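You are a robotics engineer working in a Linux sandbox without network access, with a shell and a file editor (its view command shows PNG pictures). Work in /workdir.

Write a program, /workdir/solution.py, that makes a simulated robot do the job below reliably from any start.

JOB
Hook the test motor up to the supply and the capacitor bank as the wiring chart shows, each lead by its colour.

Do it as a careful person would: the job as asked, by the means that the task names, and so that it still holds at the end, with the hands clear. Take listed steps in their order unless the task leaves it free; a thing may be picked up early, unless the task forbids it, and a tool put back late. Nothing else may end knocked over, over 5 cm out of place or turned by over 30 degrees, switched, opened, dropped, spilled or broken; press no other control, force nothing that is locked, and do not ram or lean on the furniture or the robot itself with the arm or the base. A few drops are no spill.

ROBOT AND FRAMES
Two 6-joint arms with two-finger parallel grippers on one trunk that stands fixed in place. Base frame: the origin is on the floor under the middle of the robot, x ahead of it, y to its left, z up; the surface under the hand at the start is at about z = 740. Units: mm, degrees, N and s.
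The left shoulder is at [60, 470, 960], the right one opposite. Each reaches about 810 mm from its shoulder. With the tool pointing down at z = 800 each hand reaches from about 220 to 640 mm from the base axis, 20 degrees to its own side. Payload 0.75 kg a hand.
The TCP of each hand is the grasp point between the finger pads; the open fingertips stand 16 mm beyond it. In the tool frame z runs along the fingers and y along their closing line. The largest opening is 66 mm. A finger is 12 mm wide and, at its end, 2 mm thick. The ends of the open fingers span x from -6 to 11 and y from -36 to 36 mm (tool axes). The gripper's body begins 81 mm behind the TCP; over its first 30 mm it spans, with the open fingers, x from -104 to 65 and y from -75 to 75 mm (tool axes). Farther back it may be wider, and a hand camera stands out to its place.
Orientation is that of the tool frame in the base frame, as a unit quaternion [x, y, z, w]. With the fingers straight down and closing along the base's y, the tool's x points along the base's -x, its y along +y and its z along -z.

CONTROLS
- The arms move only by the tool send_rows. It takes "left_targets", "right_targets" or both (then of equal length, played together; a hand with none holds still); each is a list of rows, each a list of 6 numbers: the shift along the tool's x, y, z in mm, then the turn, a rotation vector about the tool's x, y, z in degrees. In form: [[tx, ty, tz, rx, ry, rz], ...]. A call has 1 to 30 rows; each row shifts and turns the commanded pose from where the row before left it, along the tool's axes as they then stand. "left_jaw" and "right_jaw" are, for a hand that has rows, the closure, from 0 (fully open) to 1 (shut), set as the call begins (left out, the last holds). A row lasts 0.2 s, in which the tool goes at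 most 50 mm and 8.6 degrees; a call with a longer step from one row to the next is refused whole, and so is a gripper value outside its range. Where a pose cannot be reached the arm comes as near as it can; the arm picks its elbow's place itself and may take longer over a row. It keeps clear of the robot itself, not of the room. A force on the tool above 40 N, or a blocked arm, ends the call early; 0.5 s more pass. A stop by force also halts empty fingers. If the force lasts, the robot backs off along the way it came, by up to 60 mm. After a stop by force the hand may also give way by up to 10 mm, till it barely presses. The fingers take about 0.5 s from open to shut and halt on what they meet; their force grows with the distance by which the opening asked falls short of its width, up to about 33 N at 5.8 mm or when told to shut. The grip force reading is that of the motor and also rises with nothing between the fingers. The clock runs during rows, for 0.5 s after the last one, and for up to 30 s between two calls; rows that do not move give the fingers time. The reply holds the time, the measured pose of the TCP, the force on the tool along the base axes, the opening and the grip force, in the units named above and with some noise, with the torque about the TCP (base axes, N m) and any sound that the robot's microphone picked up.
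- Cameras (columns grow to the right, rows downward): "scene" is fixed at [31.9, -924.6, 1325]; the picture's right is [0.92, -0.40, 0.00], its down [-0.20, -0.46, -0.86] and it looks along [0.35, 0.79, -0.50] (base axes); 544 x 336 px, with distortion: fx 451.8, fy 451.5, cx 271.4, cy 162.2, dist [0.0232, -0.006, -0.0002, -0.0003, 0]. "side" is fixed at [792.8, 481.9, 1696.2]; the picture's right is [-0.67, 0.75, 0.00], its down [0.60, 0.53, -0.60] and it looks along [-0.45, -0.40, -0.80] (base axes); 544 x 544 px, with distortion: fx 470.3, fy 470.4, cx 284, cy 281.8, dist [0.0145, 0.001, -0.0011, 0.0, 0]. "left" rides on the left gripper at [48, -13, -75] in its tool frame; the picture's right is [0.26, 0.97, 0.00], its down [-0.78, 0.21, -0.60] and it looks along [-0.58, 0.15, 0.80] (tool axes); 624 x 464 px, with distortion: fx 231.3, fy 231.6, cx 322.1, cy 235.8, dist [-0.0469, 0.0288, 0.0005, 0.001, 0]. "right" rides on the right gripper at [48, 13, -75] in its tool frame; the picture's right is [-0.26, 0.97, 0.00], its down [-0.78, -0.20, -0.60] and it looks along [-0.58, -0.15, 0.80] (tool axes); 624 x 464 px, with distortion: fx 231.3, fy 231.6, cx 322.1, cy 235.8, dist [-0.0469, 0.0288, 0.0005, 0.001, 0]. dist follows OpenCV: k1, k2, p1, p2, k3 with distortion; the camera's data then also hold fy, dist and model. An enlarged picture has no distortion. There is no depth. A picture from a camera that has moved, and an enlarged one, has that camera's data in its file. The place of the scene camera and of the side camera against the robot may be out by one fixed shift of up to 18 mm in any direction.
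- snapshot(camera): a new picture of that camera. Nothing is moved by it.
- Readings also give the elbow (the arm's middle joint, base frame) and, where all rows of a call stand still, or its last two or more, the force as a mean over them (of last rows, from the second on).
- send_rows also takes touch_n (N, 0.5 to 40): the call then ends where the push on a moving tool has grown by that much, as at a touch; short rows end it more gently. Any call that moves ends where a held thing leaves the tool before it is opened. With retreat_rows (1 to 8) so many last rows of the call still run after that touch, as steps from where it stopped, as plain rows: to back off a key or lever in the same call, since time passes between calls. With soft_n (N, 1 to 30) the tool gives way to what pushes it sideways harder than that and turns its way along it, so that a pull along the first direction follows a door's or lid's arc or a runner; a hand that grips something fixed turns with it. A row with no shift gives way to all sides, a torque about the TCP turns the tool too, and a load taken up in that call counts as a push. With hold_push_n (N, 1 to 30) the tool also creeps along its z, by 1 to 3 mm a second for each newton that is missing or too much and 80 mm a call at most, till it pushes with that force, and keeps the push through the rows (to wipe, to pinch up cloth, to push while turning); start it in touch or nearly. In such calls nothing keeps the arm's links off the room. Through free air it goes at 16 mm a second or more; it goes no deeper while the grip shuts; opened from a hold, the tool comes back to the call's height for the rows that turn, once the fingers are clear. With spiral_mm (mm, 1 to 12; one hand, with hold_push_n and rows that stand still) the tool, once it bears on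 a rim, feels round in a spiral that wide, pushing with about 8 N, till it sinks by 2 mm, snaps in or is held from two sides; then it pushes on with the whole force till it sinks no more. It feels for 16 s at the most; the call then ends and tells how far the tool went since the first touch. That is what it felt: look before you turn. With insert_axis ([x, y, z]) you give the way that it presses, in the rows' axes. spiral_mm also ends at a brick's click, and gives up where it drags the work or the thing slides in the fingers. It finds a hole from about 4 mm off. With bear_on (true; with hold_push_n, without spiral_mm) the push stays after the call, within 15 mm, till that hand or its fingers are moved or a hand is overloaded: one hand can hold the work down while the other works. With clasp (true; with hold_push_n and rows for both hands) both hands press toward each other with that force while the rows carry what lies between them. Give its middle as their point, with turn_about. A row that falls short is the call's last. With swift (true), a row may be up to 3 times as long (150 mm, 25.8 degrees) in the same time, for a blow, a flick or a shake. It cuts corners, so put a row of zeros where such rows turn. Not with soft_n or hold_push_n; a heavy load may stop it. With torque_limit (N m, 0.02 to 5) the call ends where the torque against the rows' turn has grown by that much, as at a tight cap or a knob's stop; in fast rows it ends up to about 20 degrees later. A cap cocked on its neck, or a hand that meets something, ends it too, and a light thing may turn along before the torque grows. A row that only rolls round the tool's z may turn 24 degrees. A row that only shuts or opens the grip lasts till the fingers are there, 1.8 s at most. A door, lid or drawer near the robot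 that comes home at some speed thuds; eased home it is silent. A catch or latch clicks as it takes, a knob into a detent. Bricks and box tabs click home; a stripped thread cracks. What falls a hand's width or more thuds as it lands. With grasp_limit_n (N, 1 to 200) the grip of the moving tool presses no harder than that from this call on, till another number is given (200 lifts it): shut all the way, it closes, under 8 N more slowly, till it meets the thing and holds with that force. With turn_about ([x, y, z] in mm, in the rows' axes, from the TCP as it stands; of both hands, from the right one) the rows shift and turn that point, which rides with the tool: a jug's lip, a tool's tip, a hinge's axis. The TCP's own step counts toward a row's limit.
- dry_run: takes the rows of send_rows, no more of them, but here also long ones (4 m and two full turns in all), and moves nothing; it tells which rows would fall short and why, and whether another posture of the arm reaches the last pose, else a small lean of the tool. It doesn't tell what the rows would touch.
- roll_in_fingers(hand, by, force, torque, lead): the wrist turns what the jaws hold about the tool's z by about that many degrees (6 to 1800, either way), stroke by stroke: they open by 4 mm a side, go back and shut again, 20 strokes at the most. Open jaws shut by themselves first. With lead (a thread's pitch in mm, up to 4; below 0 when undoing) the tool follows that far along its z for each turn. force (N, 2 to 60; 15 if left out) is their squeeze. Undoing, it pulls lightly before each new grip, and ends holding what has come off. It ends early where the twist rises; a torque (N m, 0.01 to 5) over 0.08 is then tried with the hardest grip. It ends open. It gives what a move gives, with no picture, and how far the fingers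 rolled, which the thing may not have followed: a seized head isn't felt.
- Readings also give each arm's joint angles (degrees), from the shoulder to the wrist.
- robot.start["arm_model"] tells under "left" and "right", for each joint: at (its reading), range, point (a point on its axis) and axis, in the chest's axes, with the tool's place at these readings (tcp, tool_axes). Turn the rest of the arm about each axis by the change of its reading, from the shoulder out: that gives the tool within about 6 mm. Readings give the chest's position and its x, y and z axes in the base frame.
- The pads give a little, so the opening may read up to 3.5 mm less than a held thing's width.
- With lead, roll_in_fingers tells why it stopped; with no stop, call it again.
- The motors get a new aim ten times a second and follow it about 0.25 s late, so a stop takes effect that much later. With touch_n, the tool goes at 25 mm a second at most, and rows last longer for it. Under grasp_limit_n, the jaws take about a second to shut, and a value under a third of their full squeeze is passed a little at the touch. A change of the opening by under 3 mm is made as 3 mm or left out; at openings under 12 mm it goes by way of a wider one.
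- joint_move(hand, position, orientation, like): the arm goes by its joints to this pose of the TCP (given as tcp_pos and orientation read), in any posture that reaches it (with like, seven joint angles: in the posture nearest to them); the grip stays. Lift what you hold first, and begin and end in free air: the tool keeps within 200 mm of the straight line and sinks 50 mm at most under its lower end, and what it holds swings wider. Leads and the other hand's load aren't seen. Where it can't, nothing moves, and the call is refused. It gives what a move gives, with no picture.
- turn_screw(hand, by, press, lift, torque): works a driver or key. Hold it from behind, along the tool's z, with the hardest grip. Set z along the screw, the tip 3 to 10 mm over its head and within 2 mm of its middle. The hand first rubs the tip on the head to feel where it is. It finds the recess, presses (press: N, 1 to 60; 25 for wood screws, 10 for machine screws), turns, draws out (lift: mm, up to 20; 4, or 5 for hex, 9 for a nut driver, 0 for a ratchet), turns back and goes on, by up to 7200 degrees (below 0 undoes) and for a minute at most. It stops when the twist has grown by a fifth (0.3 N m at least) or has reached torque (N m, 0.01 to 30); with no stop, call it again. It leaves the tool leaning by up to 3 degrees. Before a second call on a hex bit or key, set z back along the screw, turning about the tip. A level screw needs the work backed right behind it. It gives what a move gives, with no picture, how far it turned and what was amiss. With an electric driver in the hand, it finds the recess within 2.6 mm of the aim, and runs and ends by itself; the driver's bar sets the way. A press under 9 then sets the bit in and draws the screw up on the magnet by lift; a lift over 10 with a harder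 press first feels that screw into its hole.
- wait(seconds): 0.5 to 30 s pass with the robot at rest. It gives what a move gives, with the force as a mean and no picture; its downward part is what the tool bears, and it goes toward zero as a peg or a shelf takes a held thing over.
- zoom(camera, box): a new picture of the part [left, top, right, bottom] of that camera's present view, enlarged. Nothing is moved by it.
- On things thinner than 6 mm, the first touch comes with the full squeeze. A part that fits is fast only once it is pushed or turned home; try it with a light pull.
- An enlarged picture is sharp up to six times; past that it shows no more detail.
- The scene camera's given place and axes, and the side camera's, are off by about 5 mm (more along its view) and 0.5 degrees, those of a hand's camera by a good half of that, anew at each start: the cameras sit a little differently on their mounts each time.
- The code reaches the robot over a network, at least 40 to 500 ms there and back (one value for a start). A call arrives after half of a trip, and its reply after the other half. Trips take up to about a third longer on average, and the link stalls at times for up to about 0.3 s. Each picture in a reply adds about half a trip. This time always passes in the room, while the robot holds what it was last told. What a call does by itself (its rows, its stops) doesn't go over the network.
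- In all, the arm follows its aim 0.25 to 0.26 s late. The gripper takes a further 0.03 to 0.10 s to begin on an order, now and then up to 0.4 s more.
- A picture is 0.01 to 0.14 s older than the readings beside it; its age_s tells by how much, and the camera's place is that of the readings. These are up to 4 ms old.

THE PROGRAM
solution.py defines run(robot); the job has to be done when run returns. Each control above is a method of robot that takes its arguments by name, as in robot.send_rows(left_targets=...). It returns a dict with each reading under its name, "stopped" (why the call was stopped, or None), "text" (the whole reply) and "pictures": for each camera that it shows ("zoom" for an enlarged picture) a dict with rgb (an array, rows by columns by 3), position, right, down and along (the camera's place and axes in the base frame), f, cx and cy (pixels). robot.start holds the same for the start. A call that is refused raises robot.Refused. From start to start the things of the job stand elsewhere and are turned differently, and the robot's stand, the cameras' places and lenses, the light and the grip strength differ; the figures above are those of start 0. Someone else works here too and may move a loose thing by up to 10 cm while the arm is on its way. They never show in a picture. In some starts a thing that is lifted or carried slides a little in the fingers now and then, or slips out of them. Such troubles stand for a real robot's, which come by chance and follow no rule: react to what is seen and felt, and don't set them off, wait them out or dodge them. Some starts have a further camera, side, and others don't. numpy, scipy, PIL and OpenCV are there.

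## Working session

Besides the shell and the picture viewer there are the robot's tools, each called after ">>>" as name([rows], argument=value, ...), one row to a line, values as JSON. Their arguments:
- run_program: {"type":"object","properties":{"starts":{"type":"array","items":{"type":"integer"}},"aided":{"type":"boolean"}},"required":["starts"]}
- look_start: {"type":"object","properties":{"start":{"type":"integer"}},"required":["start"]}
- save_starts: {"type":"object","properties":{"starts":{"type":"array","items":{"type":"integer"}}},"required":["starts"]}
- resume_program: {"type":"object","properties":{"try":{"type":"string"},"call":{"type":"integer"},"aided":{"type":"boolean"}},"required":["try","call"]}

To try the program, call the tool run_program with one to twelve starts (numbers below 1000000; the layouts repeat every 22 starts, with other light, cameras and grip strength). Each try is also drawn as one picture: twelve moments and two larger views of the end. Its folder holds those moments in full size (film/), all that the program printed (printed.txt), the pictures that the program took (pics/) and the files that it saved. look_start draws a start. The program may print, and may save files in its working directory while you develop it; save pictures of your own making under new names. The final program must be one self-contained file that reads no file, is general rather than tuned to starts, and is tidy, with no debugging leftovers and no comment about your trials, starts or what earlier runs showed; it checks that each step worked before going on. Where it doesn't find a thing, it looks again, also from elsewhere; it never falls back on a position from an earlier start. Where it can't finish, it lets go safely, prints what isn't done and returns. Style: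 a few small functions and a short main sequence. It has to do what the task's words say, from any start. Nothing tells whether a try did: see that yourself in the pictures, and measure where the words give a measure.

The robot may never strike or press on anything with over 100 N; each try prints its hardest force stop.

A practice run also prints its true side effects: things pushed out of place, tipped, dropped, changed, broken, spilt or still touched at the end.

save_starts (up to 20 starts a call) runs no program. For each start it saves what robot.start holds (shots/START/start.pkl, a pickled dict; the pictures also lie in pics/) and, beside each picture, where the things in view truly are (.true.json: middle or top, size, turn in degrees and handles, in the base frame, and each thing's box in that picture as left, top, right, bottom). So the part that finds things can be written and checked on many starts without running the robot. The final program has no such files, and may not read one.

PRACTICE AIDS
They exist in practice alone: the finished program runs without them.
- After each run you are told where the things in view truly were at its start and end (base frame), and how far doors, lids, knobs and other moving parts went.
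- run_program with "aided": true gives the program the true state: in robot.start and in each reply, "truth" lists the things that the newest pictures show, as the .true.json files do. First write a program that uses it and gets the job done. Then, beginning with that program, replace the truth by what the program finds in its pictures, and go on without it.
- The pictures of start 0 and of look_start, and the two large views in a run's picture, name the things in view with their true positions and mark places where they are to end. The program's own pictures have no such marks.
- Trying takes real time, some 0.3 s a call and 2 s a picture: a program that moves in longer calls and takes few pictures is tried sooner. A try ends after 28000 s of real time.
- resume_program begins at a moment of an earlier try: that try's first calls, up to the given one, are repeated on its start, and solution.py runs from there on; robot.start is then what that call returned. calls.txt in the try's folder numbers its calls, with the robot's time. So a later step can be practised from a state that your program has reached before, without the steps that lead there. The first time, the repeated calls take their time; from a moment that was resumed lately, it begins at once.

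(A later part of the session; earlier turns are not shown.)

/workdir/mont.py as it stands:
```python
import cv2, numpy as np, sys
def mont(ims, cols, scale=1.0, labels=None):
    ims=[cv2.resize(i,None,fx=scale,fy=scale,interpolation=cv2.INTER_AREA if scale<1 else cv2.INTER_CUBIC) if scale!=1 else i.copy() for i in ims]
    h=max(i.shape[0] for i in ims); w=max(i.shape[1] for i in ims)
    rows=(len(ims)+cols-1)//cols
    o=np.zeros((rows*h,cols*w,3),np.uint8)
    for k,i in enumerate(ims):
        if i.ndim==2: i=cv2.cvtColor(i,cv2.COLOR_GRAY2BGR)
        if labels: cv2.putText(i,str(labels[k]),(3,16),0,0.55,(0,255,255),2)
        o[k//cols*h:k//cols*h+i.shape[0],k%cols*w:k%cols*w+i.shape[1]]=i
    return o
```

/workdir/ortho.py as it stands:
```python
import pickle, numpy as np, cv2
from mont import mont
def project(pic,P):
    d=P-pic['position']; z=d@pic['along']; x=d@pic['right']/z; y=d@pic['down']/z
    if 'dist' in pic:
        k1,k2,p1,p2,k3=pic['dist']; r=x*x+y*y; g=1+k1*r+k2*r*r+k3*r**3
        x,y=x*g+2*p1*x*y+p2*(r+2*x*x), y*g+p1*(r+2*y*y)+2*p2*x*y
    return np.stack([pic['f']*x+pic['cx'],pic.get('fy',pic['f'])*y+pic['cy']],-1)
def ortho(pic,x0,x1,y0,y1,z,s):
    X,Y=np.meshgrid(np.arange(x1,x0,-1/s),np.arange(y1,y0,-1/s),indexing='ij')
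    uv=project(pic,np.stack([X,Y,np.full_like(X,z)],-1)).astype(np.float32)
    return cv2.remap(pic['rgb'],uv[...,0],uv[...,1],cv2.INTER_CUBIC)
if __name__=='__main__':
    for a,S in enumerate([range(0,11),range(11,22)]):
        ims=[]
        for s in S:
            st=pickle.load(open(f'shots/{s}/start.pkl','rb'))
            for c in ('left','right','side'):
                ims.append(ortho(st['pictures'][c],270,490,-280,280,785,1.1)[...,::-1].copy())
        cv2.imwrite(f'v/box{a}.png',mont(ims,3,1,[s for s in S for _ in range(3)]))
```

>>> run_program(starts=[0,4,5,7,11,16,19,20], aided=true)

```text
start 0: the program ran to its end; ended at 73 s after 66 calls; force stops 0; side effects: none; picture: runs/005_start0/film.png
truly, at the start (base frame, mm): red test lead middle [278.0, 359.0, 745.0]; red test plug middle [412.0, 359.0, 747.0], turned -103.0 degrees; red test plug middle [404.0, 315.0, 746.0], turned -98.0 degrees; blue test lead middle [292.0, 400.0, 744.0]; blue test plug middle [382.0, 487.0, 746.0], turned -65.0 degrees; blue test plug middle [423.0, 453.0, 746.0], turned -62.0 degrees; green test lead middle [340.0, 244.0, 743.0]; green test plug middle [472.0, 218.0, 746.0], turned -111.0 degrees; green test plug middle [456.0, 176.0, 746.0], turned -111.0 degrees; white test lead middle [422.0, -354.0, 744.0]; white test plug middle [546.0, -297.0, 746.0], turned -74.0 degrees; white test plug middle [551.0, -339.0, 746.0], turned -80.0 degrees; black test lead middle [455.0, -414.0, 744.0]; black test plug middle [586.0, -439.0, 746.0], turned -110.0 degrees; black test plug middle [572.0, -482.0, 746.0], turned -111.0 degrees; yellow test lead middle [341.0, -353.0, 745.0]
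truly, at the end (base frame, mm): red test lead middle [278.0, 359.0, 745.0]; red test plug middle [412.0, 359.0, 747.0], turned -103.0 degrees; red test plug middle [404.0, 315.0, 746.0], turned -98.0 degrees; blue test lead middle [292.0, 400.0, 744.0]; blue test plug middle [382.0, 487.0, 746.0], turned -65.0 degrees; blue test plug middle [423.0, 453.0, 746.0], turned -62.0 degrees; green test lead middle [340.0, 244.0, 743.0]; green test plug middle [472.0, 218.0, 746.0], turned -111.0 degrees; green test plug middle [456.0, 176.0, 746.0], turned -111.0 degrees; white test lead middle [422.0, -354.0, 744.0]; white test plug middle [546.0, -297.0, 746.0], turned -74.0 degrees; white test plug middle [551.0, -339.0, 746.0], turned -80.0 degrees; black test lead middle [455.0, -414.0, 744.0]; black test plug middle [586.0, -439.0, 746.0], turned -110.0 degrees; black test plug middle [572.0, -482.0, 746.0], turned -111.0 degrees; yellow test lead middle [341.0, -353.0, 745.0]

start 4: the program ran to its end; ended at 82 s after 66 calls; force stops 0; side effects: none; picture: runs/005_start4/film.png
truly, at the start (base frame, mm): red test lead middle [564.0, 274.0, 743.0]; red test plug middle [694.0, 304.0, 746.0], turned -87.0 degrees; red test plug middle [697.0, 259.0, 746.0], turned -87.0 degrees; blue test lead middle [498.0, 445.0, 743.0]; blue test plug middle [630.0, 424.0, 746.0], turned -109.0 degrees; blue test plug middle [616.0, 381.0, 746.0], turned -109.0 degrees; green test lead middle [458.0, 211.0, 743.0]; green test plug middle [566.0, 222.0, 746.0], turned -64.0 degrees; green test plug middle [586.0, 181.0, 746.0], turned -64.0 degrees; white test lead middle [403.0, -309.0, 743.0]; white test plug middle [533.0, -342.0, 746.0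], turned -95.0 degrees; black test lead middle [547.0, -433.0, 743.0]; black test plug middle [669.0, -378.0, 746.0], turned -75.0 degrees; black test plug middle [681.0, -422.0, 746.0], turned -75.0 degrees; yellow test lead middle [557.0, -202.0, 764.0]; yellow test plug middle [639.0, -282.0, 746.0], turned -124.0 degrees
truly, at the end (base frame, mm): red test lead middle [564.0, 274.0, 743.0]; red test plug middle [694.0, 304.0, 746.0], turned -87.0 degrees; red test plug middle [697.0, 259.0, 746.0], turned -87.0 degrees; blue test lead middle [498.0, 445.0, 743.0]; blue test plug middle [630.0, 424.0, 746.0], turned -109.0 degrees; blue test plug middle [616.0, 381.0, 746.0], turned -109.0 degrees; green test lead middle [458.0, 211.0, 743.0]; green test plug middle [566.0, 222.0, 746.0], turned -64.0 degrees; green test plug middle [586.0, 181.0, 746.0], turned -64.0 degrees; white test lead middle [403.0, -309.0, 743.0]; white test plug middle [533.0, -342.0, 746.0], turned -95.0 degrees; black test lead middle [547.0, -433.0, 743.0]; black test plug middle [669.0, -378.0, 746.0], turned -75.0 degrees; black test plug middle [681.0, -422.0, 746.0], turned -75.0 degrees; yellow test lead middle [557.0, -202.0, 764.0]; yellow test plug middle [639.0, -282.0, 746.0], turned -124.0 degrees

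start 5: the program ran to its end; ended at 67 s after 66 calls; force stops 0; side effects: none; picture: runs/005_start5/film.png
truly, at the start (base frame, mm): red test lead middle [510.0, 320.0, 743.0]; red test plug middle [638.0, 281.0, 746.0], turned -117.0 degrees; red test plug middle [618.0, 241.0, 746.0], turned -117.0 degrees; blue test lead middle [395.0, 437.0, 743.0]; blue test plug middle [529.0, 433.0, 746.0], turned -101.0 degrees; blue test plug middle [520.0, 389.0, 746.0], turned -101.0 degrees; green test lead middle [406.0, 213.0, 743.0]; green test plug middle [522.0, 273.0, 746.0], turned -65.0 degrees; green test plug middle [541.0, 233.0, 746.0], turned -65.0 degrees; white test lead middle [495.0, -182.0, 769.0]; white test plug middle [611.0, -225.0, 746.0], turned -116.0 degrees; white test plug middle [591.0, -265.0, 746.0], turned -116.0 degrees; black test lead middle [440.0, -512.0, 743.0]; black test plug middle [574.0, -500.0, 746.0], turned -95.0 degrees; black test plug middle [570.0, -545.0, 746.0], turned -95.0 degrees; yellow test lead middle [428.0, -394.0, 743.0]
truly, at the end (base frame, mm): red test lead middle [510.0, 320.0, 743.0]; red test plug middle [638.0, 281.0, 746.0], turned -117.0 degrees; red test plug middle [618.0, 241.0, 746.0], turned -117.0 degrees; blue test lead middle [395.0, 437.0, 743.0]; blue test plug middle [529.0, 433.0, 746.0], turned -101.0 degrees; blue test plug middle [520.0, 389.0, 746.0], turned -101.0 degrees; green test lead middle [406.0, 213.0, 743.0]; green test plug middle [522.0, 273.0, 746.0], turned -65.0 degrees; green test plug middle [541.0, 233.0, 746.0], turned -65.0 degrees; white test lead middle [495.0, -182.0, 769.0]; white test plug middle [611.0, -225.0, 746.0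], turned -116.0 degrees; white test plug middle [591.0, -265.0, 746.0], turned -116.0 degrees; black test lead middle [440.0, -512.0, 743.0]; black test plug middle [574.0, -500.0, 746.0], turned -95.0 degrees; black test plug middle [570.0, -545.0, 746.0], turned -95.0 degrees; yellow test lead middle [428.0, -394.0, 743.0]

start 7: the program ran to its end; ended at 63 s after 66 calls; force stops 0; side effects: none; picture: runs/005_start7/film.png
truly, at the start (base frame, mm): red test lead middle [548.0, 333.0, 743.0]; red test plug middle [655.0, 352.0, 746.0], turned -58.0 degrees; red test plug middle [678.0, 313.0, 746.0], turned -58.0 degrees; blue test lead middle [425.0, 493.0, 743.0]; blue test plug middle [558.0, 482.0, 746.0], turned -104.0 degrees; blue test plug middle [547.0, 438.0, 746.0], turned -104.0 degrees; green test lead middle [358.0, 273.0, 743.0]; green test plug middle [483.0, 322.0, 746.0], turned -78.0 degrees; green test plug middle [492.0, 278.0, 746.0], turned -78.0 degrees; white test lead middle [422.0, -336.0, 745.0]; white test plug middle [520.0, -251.0, 746.0], turned -66.0 degrees; white test plug middle [555.0, -292.0, 747.0], turned -60.0 degrees; black test lead middle [566.0, -372.0, 743.0]; black test plug middle [693.0, -410.0, 746.0], turned -117.0 degrees; black test plug middle [675.0, -451.0, 746.0], turned -116.0 degrees; yellow test lead middle [420.0, -339.0, 745.0]
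truly, at the end (base frame, mm): red test lead middle [548.0, 333.0, 743.0]; red test plug middle [655.0, 352.0, 746.0], turned -58.0 degrees; red test plug middle [678.0, 313.0, 746.0], turned -58.0 degrees; blue test lead middle [425.0, 493.0, 743.0]; blue test plug middle [558.0, 482.0, 746.0], turned -104.0 degrees; blue test plug middle [547.0, 438.0, 746.0], turned -104.0 degrees; green test lead middle [358.0, 273.0, 743.0]; green test plug middle [483.0, 322.0, 746.0], turned -78.0 degrees; green test plug middle [492.0, 278.0, 746.0], turned -78.0 degrees; white test lead middle [422.0, -336.0, 745.0]; white test plug middle [520.0, -251.0, 746.0], turned -66.0 degrees; white test plug middle [555.0, -292.0, 747.0], turned -60.0 degrees; black test lead middle [566.0, -372.0, 743.0]; black test plug middle [693.0, -410.0, 746.0], turned -117.0 degrees; black test plug middle [675.0, -451.0, 746.0], turned -116.0 degrees; yellow test lead middle [420.0, -339.0, 745.0]

start 11: the program crashed; ended at 59 s after 52 calls; force stops 0; side effects: none; picture: runs/005_start11/film.png
truly, at the start (base frame, mm): red test lead middle [360.0, 408.0, 743.0]; red test plug middle [485.0, 457.0, 746.0], turned -78.0 degrees; red test plug middle [494.0, 413.0, 746.0], turned -78.0 degrees; blue test lead middle [489.0, 614.0, 743.0]; blue test plug middle [610.0, 558.0, 746.0], turned -124.0 degrees; blue test plug middle [585.0, 521.0, 746.0], turned -124.0 degrees; green test lead middle [417.0, 297.0, 743.0]; green test plug middle [520.0, 298.0, 746.0], turned -63.0 degrees; green test plug middle [541.0, 258.0, 746.0], turned -63.0 degrees; white test lead middle [515.0, -90.0, 743.0]; white test plug middle [632.0, -149.0, 746.0], turned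 -126.0 degrees; white test plug middle [606.0, -185.0, 746.0], turned -126.0 degrees; black test lead middle [495.0, -381.0, 743.0]; black test plug middle [624.0, -419.0, 746.0], turned -116.0 degrees; black test plug middle [604.0, -459.0, 746.0], turned -116.0 degrees; yellow test lead middle [393.0, -295.0, 743.0]
truly, at the end (base frame, mm): red test lead middle [360.0, 408.0, 743.0]; red test plug middle [485.0, 457.0, 746.0], turned -78.0 degrees; red test plug middle [494.0, 413.0, 746.0], turned -78.0 degrees; blue test lead middle [489.0, 614.0, 743.0]; blue test plug middle [610.0, 558.0, 746.0], turned -124.0 degrees; blue test plug middle [585.0, 521.0, 746.0], turned -124.0 degrees; green test lead middle [417.0, 297.0, 743.0]; green test plug middle [520.0, 298.0, 746.0], turned -63.0 degrees; green test plug middle [541.0, 258.0, 746.0], turned -63.0 degrees; white test lead middle [515.0, -90.0, 743.0]; white test plug middle [632.0, -149.0, 746.0], turned -126.0 degrees; white test plug middle [606.0, -185.0, 746.0], turned -126.0 degrees; black test lead middle [495.0, -381.0, 743.0]; black test plug middle [624.0, -419.0, 746.0], turned -116.0 degrees; black test plug middle [604.0, -459.0, 746.0], turned -116.0 degrees; yellow test lead middle [393.0, -295.0, 743.0]
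solution.py:42: RuntimeWarning: invalid value encountered in arccos
  a=np.degrees(np.arccos((L*L+d*d-9e4)/(2*L*d))); b=np.degrees(np.arccos((9e4+d*d-L*L)/(600*d)))
  r = _umath_linalg.det(a, signature=signature)
Traceback (most recent call last):
  File "solution.py", line 101, in run
    if not to(h,p+[0,0,130]-Rz(yaw)[:,0]*50,R): continue
           ~~^^^^^^^^^^^^^^^^^^^^^^^^^^^^^^^^^
  File "solution.py", line 75, in to
    q=ik(h,np.array(p,float),R,np.array(like,float))
  File "solution.py", line 44, in ik
    e=Rot.from_matrix(M).as_euler('ZYZ',degrees=True); best=None
      ~~~~~~~~~~~~~~~^^^
  File "scipy/spatial/transform/_rotation.pyx", line 1159, in scipy.spatial.transform._rotation.Rotation.from_matrix
numpy.linalg.LinAlgError: SVD did not converge

start 16: the program ran to its end; ended at 69 s after 66 calls; force stops 0; side effects: none; picture: runs/005_start16/film.png
truly, at the start (base frame, mm): red test lead middle [471.0, 343.0, 747.0]; red test plug middle [592.0, 288.0, 746.0], turned -126.0 degrees; red test plug middle [566.0, 252.0, 746.0], turned -126.0 degrees; blue test lead middle [422.0, 383.0, 743.0]; blue test plug middle [556.0, 386.0, 746.0], turned -98.0 degrees; blue test plug middle [550.0, 341.0, 746.0], turned -98.0 degrees; green test lead middle [376.0, 325.0, 743.0]; green test plug middle [508.0, 303.0, 746.0], turned -109.0 degrees; green test plug middle [494.0, 261.0, 746.0], turned -109.0 degrees; white test lead middle [368.0, -385.0, 744.0]; white test plug middle [470.0, -295.0, 746.0], turned -55.0 degrees; white test plug middle [490.0, -336.0, 746.0], turned -60.0 degrees; black test lead middle [460.0, -494.0, 743.0]; black test plug middle [595.0, -490.0, 746.0], turned -119.0 degrees; black test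 plug middle [573.0, -529.0, 746.0], turned -119.0 degrees; yellow test lead middle [352.0, -459.0, 744.0]
truly, at the end (base frame, mm): red test lead middle [471.0, 343.0, 747.0]; red test plug middle [592.0, 288.0, 746.0], turned -126.0 degrees; red test plug middle [566.0, 252.0, 746.0], turned -126.0 degrees; blue test lead middle [422.0, 383.0, 743.0]; blue test plug middle [556.0, 386.0, 746.0], turned -98.0 degrees; blue test plug middle [550.0, 341.0, 746.0], turned -98.0 degrees; green test lead middle [376.0, 325.0, 743.0]; green test plug middle [508.0, 303.0, 746.0], turned -109.0 degrees; green test plug middle [494.0, 261.0, 746.0], turned -109.0 degrees; white test lead middle [368.0, -385.0, 744.0]; white test plug middle [470.0, -295.0, 746.0], turned -55.0 degrees; white test plug middle [490.0, -336.0, 746.0], turned -60.0 degrees; black test lead middle [460.0, -494.0, 743.0]; black test plug middle [595.0, -490.0, 746.0], turned -119.0 degrees; black test plug middle [573.0, -529.0, 746.0], turned -119.0 degrees; yellow test lead middle [352.0, -459.0, 744.0]

start 19: the program ran to its end; ended at 69 s after 66 calls; force stops 0; side effects: none; picture: runs/005_start19/film.png
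truly, at the start (base frame, mm): red test lead middle [367.0, 272.0, 743.0]; red test plug middle [499.0, 292.0, 746.0], turned -91.0 degrees; red test plug middle [498.0, 247.0, 746.0], turned -91.0 degrees; blue test lead middle [433.0, 360.0, 743.0]; blue test plug middle [563.0, 390.0, 746.0], turned -86.0 degrees; blue test plug middle [566.0, 345.0, 746.0], turned -86.0 degrees; green test lead middle [478.0, 232.0, 746.0]; green test plug middle [591.0, 190.0, 746.0], turned -101.0 degrees; green test plug middle [582.0, 145.0, 746.0], turned -101.0 degrees; white test lead middle [431.0, -322.0, 743.0]; white test plug middle [544.0, -253.0, 746.0], turned -90.0 degrees; white test plug middle [543.0, -298.0, 746.0], turned -90.0 degrees; black test lead middle [499.0, -409.0, 743.0]; black test plug middle [632.0, -398.0, 746.0], turned -95.0 degrees; black test plug middle [629.0, -443.0, 746.0], turned -95.0 degrees; yellow test lead middle [543.0, -289.0, 749.0]
truly, at the end (base frame, mm): red test lead middle [367.0, 272.0, 743.0]; red test plug middle [499.0, 292.0, 746.0], turned -91.0 degrees; red test plug middle [498.0, 247.0, 746.0], turned -91.0 degrees; blue test lead middle [433.0, 360.0, 743.0]; blue test plug middle [563.0, 390.0, 746.0], turned -86.0 degrees; blue test plug middle [566.0, 345.0, 746.0], turned -86.0 degrees; green test lead middle [478.0, 232.0, 746.0]; green test plug middle [591.0, 190.0, 746.0], turned -101.0 degrees; green test plug middle [582.0, 145.0, 746.0], turned -101.0 degrees; white test lead middle [431.0, -322.0, 743.0]; white test plug middle [544.0, -253.0, 746.0], turned -90.0 degrees; white test plug middle [543.0, -298.0, 746.0], turned -90.0 degrees; black test lead middle [499.0, -409.0, 743.0];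 black test plug middle [632.0, -398.0, 746.0], turned -95.0 degrees; black test plug middle [629.0, -443.0, 746.0], turned -95.0 degrees; yellow test lead middle [543.0, -289.0, 749.0]

start 20: the program ran to its end; ended at 84 s after 62 calls; force stops 0; side effects: none; picture: runs/005_start20/film.png
truly, at the start (base frame, mm): red test lead middle [555.0, 345.0, 743.0]; red test plug middle [688.0, 335.0, 746.0], turned -104.0 degrees; red test plug middle [677.0, 291.0, 746.0], turned -104.0 degrees; blue test lead middle [457.0, 471.0, 743.0]; blue test plug middle [584.0, 515.0, 746.0], turned -81.0 degrees; blue test plug middle [591.0, 470.0, 746.0], turned -81.0 degrees; green test lead middle [505.0, 267.0, 743.0]; green test plug middle [631.0, 219.0, 746.0], turned -120.0 degrees; green test plug middle [608.0, 181.0, 746.0], turned -120.0 degrees; white test lead middle [476.0, -266.0, 743.0]; white test plug middle [593.0, -200.0, 746.0], turned -70.0 degrees; white test plug middle [608.0, -242.0, 746.0], turned -70.0 degrees; black test lead middle [467.0, -427.0, 743.0]; black test plug middle [596.0, -464.0, 746.0], turned -116.0 degrees; black test plug middle [576.0, -504.0, 746.0], turned -117.0 degrees; yellow test lead middle [392.0, -337.0, 744.0]
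truly, at the end (base frame, mm): red test lead middle [555.0, 345.0, 743.0]; red test plug middle [688.0, 335.0, 746.0], turned -104.0 degrees; red test plug middle [677.0, 291.0, 746.0], turned -104.0 degrees; blue test lead middle [457.0, 471.0, 743.0]; blue test plug middle [584.0, 515.0, 746.0], turned -81.0 degrees; blue test plug middle [591.0, 470.0, 746.0], turned -81.0 degrees; green test lead middle [505.0, 267.0, 743.0]; green test plug middle [631.0, 219.0, 746.0], turned -120.0 degrees; green test plug middle [608.0, 181.0, 746.0], turned -120.0 degrees; white test lead middle [476.0, -266.0, 743.0]; white test plug middle [593.0, -200.0, 746.0], turned -70.0 degrees; white test plug middle [608.0, -242.0, 746.0], turned -70.0 degrees; black test lead middle [467.0, -427.0, 743.0]; black test plug middle [596.0, -464.0, 746.0], turned -116.0 degrees; black test plug middle [576.0, -504.0, 746.0], turned -117.0 degrees; yellow test lead middle [392.0, -337.0, 744.0]
```

```bash
cd /workdir; ls -l --time-style=full-iso runs/005*/solution.py runs/005*/film.png runs/005*/data.pkl | cut -c25-; grep -v real runs/005_start0/log.txt; grep -h -e refused -e 'no ik' runs/005*/log.txt | cut -c1-250
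```

```text
 22541822 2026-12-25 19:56:29.736106298 +0000 runs/005_start0/data.pkl
  1430697 1970-01-01 00:00:00.000000000 +0000 runs/005_start0/film.png
     5919 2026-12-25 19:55:12.268046616 +0000 runs/005_start0/solution.py
  1389837 1970-01-01 00:00:00.000000000 +0000 runs/005_start11/film.png
     5919 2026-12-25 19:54:32.230042425 +0000 runs/005_start11/solution.py
 22541822 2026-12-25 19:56:35.156106557 +0000 runs/005_start16/data.pkl
  1522300 1970-01-01 00:00:00.000000000 +0000 runs/005_start16/film.png
     5919 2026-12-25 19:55:15.785951608 +0000 runs/005_start16/solution.py
 22541822 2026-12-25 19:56:34.876106544 +0000 runs/005_start19/data.pkl
  1511156 1970-01-01 00:00:00.000000000 +0000 runs/005_start19/film.png
     5919 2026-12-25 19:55:20.474335434 +0000 runs/005_start19/solution.py
 20808901 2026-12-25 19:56:06.456105185 +0000 runs/005_start20/data.pkl
  1451434 1970-01-01 00:00:00.000000000 +0000 runs/005_start20/film.png
     5919 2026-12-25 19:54:36.256836485 +0000 runs/005_start20/solution.py
 22541850 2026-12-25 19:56:00.472104899 +0000 runs/005_start4/data.pkl
  1405025 1970-01-01 00:00:00.000000000 +0000 runs/005_start4/film.png
     5919 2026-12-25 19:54:30.525361555 +0000 runs/005_start4/solution.py
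 22541822 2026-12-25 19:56:03.180105029 +0000 runs/005_start5/data.pkl
  1466766 1970-01-01 00:00:00.000000000 +0000 runs/005_start5/film.png
     5919 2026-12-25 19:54:40.146156981 +0000 runs/005_start5/solution.py
 22541822 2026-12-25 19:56:31.876793492 +0000 runs/005_start7/data.pkl
  1435046 1970-01-01 00:00:00.000000000 +0000 runs/005_start7/film.png
     5919 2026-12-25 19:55:17.399669733 +0000 runs/005_start7/solution.py
  err [0.7 0.2 0.2] [-0.5  0.2  0. ] J [4.3, -22.1, 0.0, 114.0, 0.5, 88.3, 4.2] F [5.2, 0.1, 0.1]
  err [-0.1  0.3 -1. ] [ 0.7  0.3 -0.1] J [4.2, -22.1, 0.0, 114.4, 0.7, 88.1, 4.3] F [5.2, 0.3, 3.3]
left [500, 380, 1080] [ 11.4  19.4  61.    0.1 100.7  11.4] [-0.2  0.4  0.6  0.1  0.  -0.2]
left [400, 100, 1020] [47.6 31.1 53.8  0.  96.3 47.2] [ 0.2  0.5  0.5  0.   0.2 -0.2]
left [380, 60, 960] [53.3 25.7 77.4 -3.8 64.7 14.7] [-0.   2.1 -0.1  0.   0.4  0.1]
left [330, 60, 930] [ 66.6  15.7 107.  -46.   36.7  74.4] [-0.   1.9 -0.   0.1  0.4  0.2]
left [330, 250, 1000] [ 52.3 -11.5 120.7 -28.3  55.7  65. ] [ 0.   1.1  0.   0.2 -0.3 -0.1]
left [363.3 370.2 877. ] [  21.4   -9.7  148.5  -36.4    8.5 -137. ] [ 0.3  0.2 -0.1 -1.2  0.4  1.4]
left [336.7 465.9 876. ] [ 16.9 -13.6 153.2 -60.4  26.1 -85.9] [-0.   0.8 -0.1  0.  -0.   0.1]
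left [425.3 235.9 876. ] [  36.6    9.2  125.3  -35.    15.5 -133. ] [-0.2  0.3  0.5  1.6  0.3 -1.6]
left [300, 450, 1050] [  5.  -21.5 115.1  -0.2  87.8   4.7] [ 0.2  0.9  0.7 -0.2 -0.2 -0.1]
right [500, -380, 1080] [ 11.4  19.4  61.1   0.1 100.6  11.4] [-0.2  0.4  0.7  0.1 -0.1 -0.2]
right [400, -100, 1020] [47.5 31.1 53.9  0.  96.3 47.2] [ 0.1  0.5  0.6  0.   0.2 -0.2]
right [380, -60, 960] [53.2 25.7 77.5 -3.7 64.5 14.9] [-0.1  2.1  0.   0.1  0.2  0.3]
right [330, -60, 930] [ 66.6  15.7 106.6 -45.2  37.   73.5] [-0.   1.9 -0.4  0.9  0.7 -0.7]
right [330, -250, 1000] [ 52.2 -11.6 120.6 -28.2  56.1  64.7] [-0.1  1.  -0.1  0.3  0.1 -0.4]
right [ 497.9 -310.8  876. ] [  21.4   13.6  118.7  -12.5   14.5 -163.4] [0.1 0.4 0.4 0.1 0.5 0. ]
right [ 539.  -421.9  876. ] [  13.2   17.9  112.   -43.1   27.4 -112. ] [-0.   0.3  0.7 -0.1 -0.   0.2]
right [ 420.6 -357.6  881.7] [  19.1    0.4  136.9  -22.5    9.9 -152.6] [-0.1  1.3  0.  -1.5  0.   1.6]
right [300, -450, 1050] [  5.  -21.5 115.2  -0.3  87.9   4.8] [ 0.2  0.9  0.8 -0.3 -0.1  0. ]
no ik left [639.5 347.1 876. ]
```

```bash
cd /workdir; python3 -c "
from mont import *
import pickle
ims=[];L=[]
for s in (0,20,5):
    D=pickle.load(open(f'runs/005_start{s}/data.pkl','rb'))['data']
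    for d in D:
        if d['hand']=='right' and (d['tag'] in('survey','hoverz') or d['tag']=='boxtop' and d['pose'][0][2]<940): ims.append(d['pic']['rgb'][...,::-1]);L.append(s)
cv2.imwrite('v/a.png',mont(ims,5,.55,L))
"
```

```text
(no output)
```

View /workdir/v/a.png

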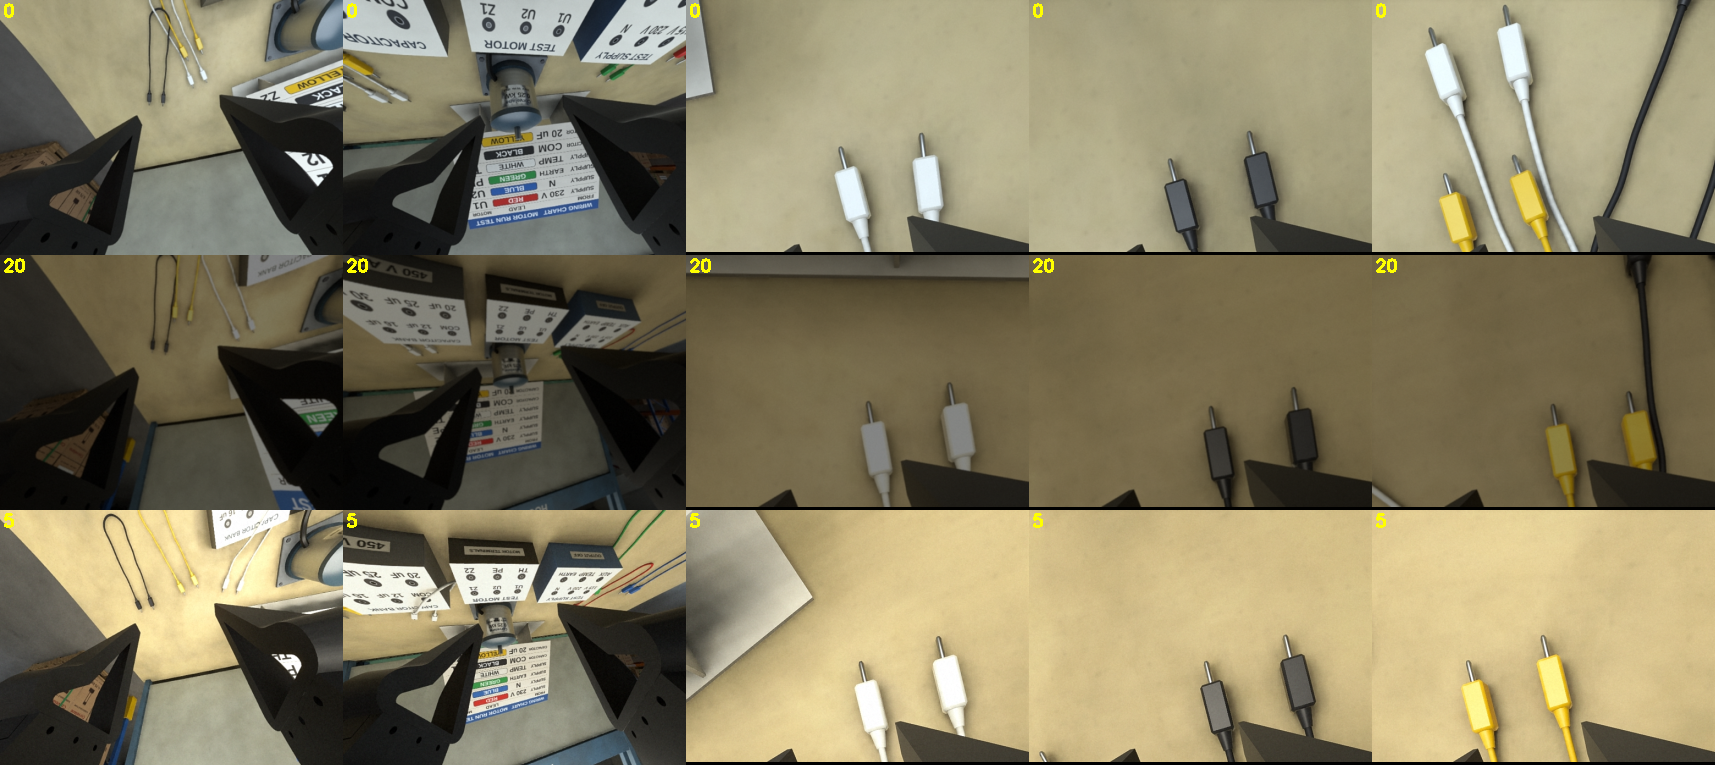

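```bash
cd /workdir; python3 -c "
import cv2,numpy as np
from mont import *
ims=[]
for n in ('016_right','020_right'):
    im=cv2.imread(f'runs/003_start0/pics/{n}.png')[140:]
    im=(255*(im/255.)**.55).astype(np.uint8); im=cv2.resize(im,None,fx=1.5,fy=1.5)
    for x in range(0,624,50): cv2.line(im,(int(x*1.5),0),(int(x*1.5),999),(0,255,255) if x%100==0 else (0,120,120),1)
    for y in range(150,464,50): cv2.line(im,(0,int((y-140)*1.5)),(999,int((y-140)*1.5)),(0,255,255) if y%100==0 else (0,120,120),1)
    ims.append(im)
cv2.imwrite('v/a.png',mont(ims,2))
"
cat > col.py <<'E'
import pickle,glob,numpy as np,cv2
from ortho import project
from scipy import ndimage as ni
np.set_printoptions(precision=2,suppress=True,linewidth=200)
out={}
for f in sorted(glob.glob('runs/005*/data.pkl')):
    for d in pickle.load(open(f,'rb'))['data']:
        if d['tag']!='hoverz': continue
        im=cv2.GaussianBlur(d['pic']['rgb'].astype(np.float32),(0,0),2); T=np.median(im.reshape(-1,3),0)
        l=np.log((im+4)/(T+4)); a=l[...,0]-l[...,1]; b=l[...,2]-(l[...,0]+l[...,1])/2; v=l.mean(2)
        m=dict(red=a>.4,blue=(b>.8)&(a<-.3),green=(a<-.4)&(b<.6),white=(b>.15)&(v>0),black=(v<-.4)&(b>.15),yellow=(b<-.25))[d['colour']]
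        m[370:]=0
        m=ni.binary_erosion(m,iterations=9)
        if m.sum()>50: out.setdefault(d['colour'],[]).append(np.r_[T,np.median(im[m],0),np.median(a[m]),np.median(b[m]),np.median(v[m])])
for c,o in out.items(): print(c); print(np.array(o))
E
python3 col.py
```

```text
red
[[190.54 168.93 129.42 233.01 116.97 113.91   0.55  -0.04  -0.09]
 [219.17 190.35 138.91 247.29 123.62 112.36   0.54  -0.05  -0.17]
 [202.34 177.68 130.49 241.87 113.44 104.27   0.61  -0.09  -0.16]
 [202.99 188.54 158.81 236.99 113.29 120.71   0.65  -0.1   -0.2 ]
 [187.96 177.38 131.65 212.58 118.31 109.53   0.52  -0.04  -0.15]
 [175.05 154.21 114.11 207.18  93.4   89.08   0.65  -0.08  -0.19]]
green
[[186.62 167.23 128.6  123.31 188.26 132.34  -0.52   0.17  -0.09]
 [199.24 171.26 126.16 130.28 189.35 125.89  -0.51   0.16  -0.11]
 [221.72 196.9  144.97 132.16 207.85 133.93  -0.56   0.15  -0.18]
 [226.09 203.96 148.39 149.59 227.78 149.13  -0.51   0.15  -0.1 ]
 [176.59 164.06 137.74 108.89 178.69 134.91  -0.55   0.17  -0.14]
 [179.28 168.23 125.28 118.89 190.79 127.92  -0.52   0.16  -0.09]
 [182.45 161.01 120.64 119.03 180.53 124.94  -0.53   0.19  -0.09]]
white
[[180.26 174.66 141.68 231.93 246.06 252.71  -0.09   0.27   0.38]
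 [209.34 179.85 129.52 253.94 253.96 248.23  -0.15   0.37   0.39]
 [209.33 179.87 131.17 217.42 201.52 182.4   -0.07   0.25   0.16]
 [109.56  97.35  69.6  131.27 132.4  130.48  -0.12   0.37   0.36]
 [190.6  167.28 122.72 254.07 250.89 242.8   -0.12   0.33   0.45]
 [214.83 194.29 143.32 228.09 222.05 197.32  -0.07   0.22   0.17]
 [166.7  169.95 136.63 225.12 250.7  253.86  -0.09   0.27   0.43]]
black
[[167.21 161.06 127.77  75.96  80.62  85.11  -0.09   0.32  -0.61]
 [202.48 173.49 123.95  90.53  83.91  78.64  -0.08   0.3   -0.64]
 [212.76 183.01 133.06  95.95  89.82  86.34  -0.08   0.31  -0.63]
 [117.07 104.03  71.33  38.37  36.98  33.66  -0.08   0.31  -0.9 ]
 [185.99 163.17 119.13  91.33  87.26  84.51  -0.09   0.32  -0.54]
 [210.86 189.65 136.83  94.44  91.98  85.64  -0.08   0.29  -0.64]
 [165.06 167.97 132.2   69.61  78.46  82.83  -0.1    0.33  -0.67]]
yellow
[[180.54 174.46 140.64 236.52 212.86  92.71   0.07  -0.63   0.02]
 [205.82 176.43 126.91 252.21 221.05 113.73  -0.02  -0.32   0.1 ]
 [215.   185.48 133.91 254.56 225.29  96.51  -0.02  -0.5    0.01]
 [111.17  98.48  67.72 136.22 118.62  43.93   0.02  -0.59  -0.01]
 [162.74 142.7  104.51 216.34 177.33  70.51   0.07  -0.62   0.04]
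 [218.74 197.16 143.16 201.13 155.67  25.35   0.15  -1.42  -0.67]
 [155.68 158.17 123.87 208.85 191.88  75.28   0.1   -0.72  -0.  ]]
blue
[[227.81 200.67 147.13 124.65 160.42 224.84  -0.37   0.82  -0.13]]
```

View /workdir/v/a.png

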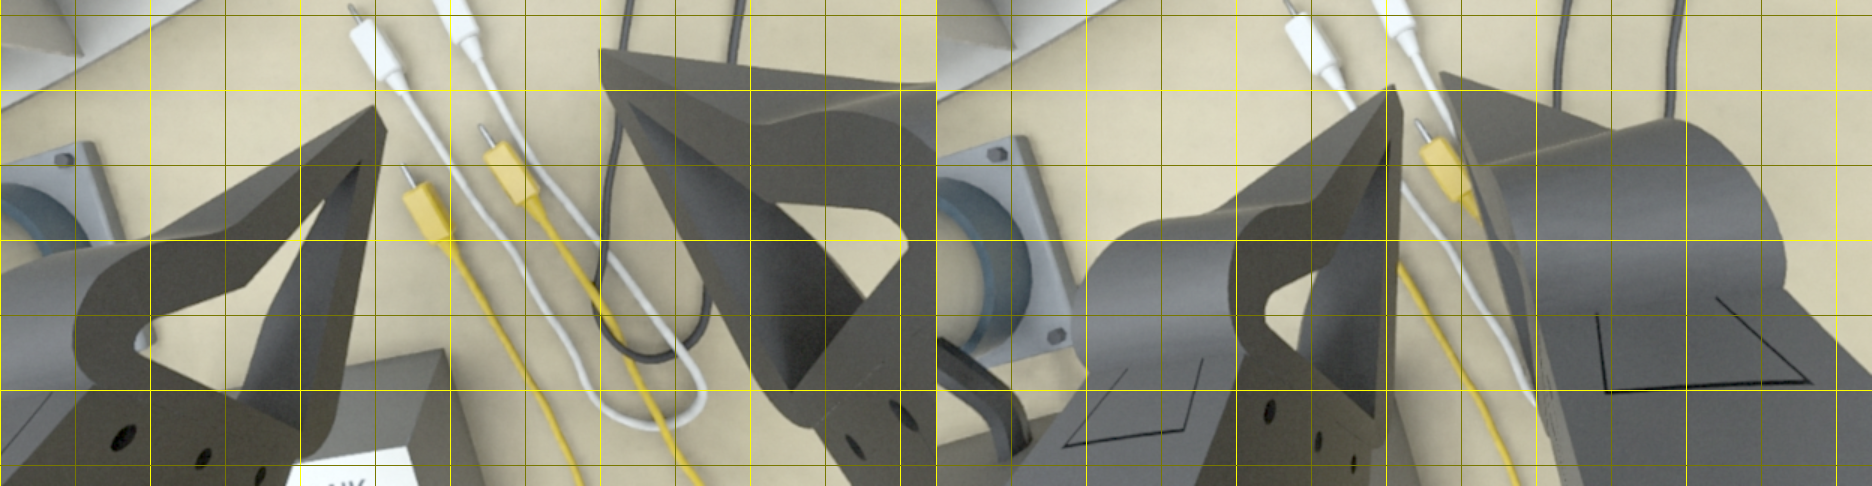

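```bash
cd /workdir; cat > fing.py <<'E'
import json,pickle,glob,numpy as np,cv2
from ortho import project
from scipy.optimize import least_squares
from mont import mont
np.set_printoptions(precision=2,suppress=True,linewidth=200)
D=pickle.load(open('runs/005_start0/data.pkl','rb'))['data']
def intool(d):
    p,R=d['pose']; c=dict(d['pic']); c['position']=R.T@(c['position']-p)
    for k in('right','down','along'): c[k]=R.T@c[k]
    return c
for d in D:
    if d['tag'] in('survey','hover'): c=intool(d); print(d['hand'],d['gap'],c['position'],c['right'],c['along'])
c=intool([d for d in D if d['tag']=='survey' and d['hand']=='right'][0])
for s,a,b in [(-1,(248.7,210.7),(304.7,196.7)),(-1,(258,227.3),(311.3,216)),(-1,(200,425),(291.3,418)),(1,(400,172.7),(336,188)),(-1,(163,331),(258,317)),(-1,(215,273),(286,258))]:
    r=least_squares(lambda x:np.r_[project(c,x+[0,s*33,0])-a,project(c,x+[0,s*6.45,0])-b],[0,0,0]); print(r.x,r.cost)
ims=[]
for s in (0,5,19):
  for d in pickle.load(open(f'runs/005_start{s}/data.pkl','rb'))['data']:
    if d['tag']=='hover' and d['colour'] in('red','white'): ims.append((255*(d['pic']['rgb'][160:280,230:410,::-1]/255.)**.6).astype(np.uint8))
cv2.imwrite('v/a.png',mont(ims,4,2.2))
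E
python3 fing.py
```

```text
left 66.0 [ 47.65 -13.05 -74.68] [ 0.26  0.97 -0.  ] [-0.58  0.15  0.8 ]
left 30.0 [ 48.93 -12.52 -74.34] [0.26 0.97 0.  ] [-0.58  0.15  0.8 ]
left 30.0 [ 48.5  -12.13 -74.66] [0.26 0.97 0.  ] [-0.58  0.15  0.8 ]
left 30.0 [ 48.69 -12.44 -74.33] [ 0.26  0.97 -0.  ] [-0.58  0.15  0.8 ]
right 66.0 [ 47.33  12.15 -73.48] [-0.26  0.97 -0.  ] [-0.58 -0.15  0.8 ]
right 30.0 [ 47.87  13.34 -73.37] [-0.26  0.97 -0.  ] [-0.58 -0.15  0.8 ]
right 30.0 [ 48.21  13.07 -73.35] [-0.26  0.97  0.  ] [-0.58 -0.15  0.8 ]
right 30.0 [ 47.88  13.64 -73.28] [-0.26  0.97 -0.  ] [-0.58 -0.15  0.8 ]
[ 4.81 -0.35 16.77] 0.012020211626659689
[-5.45 -0.48 17.53] 0.23103245351446855
[-20.5   -7.58 -54.33] 0.30964378733758263
[ 5.57  0.76 16.3 ] 0.00020042113615403807
[  5.25  -8.19 -41.32] 0.24515288553778353
[  0.78  -5.96 -16.76] 0.11303701321697106
```

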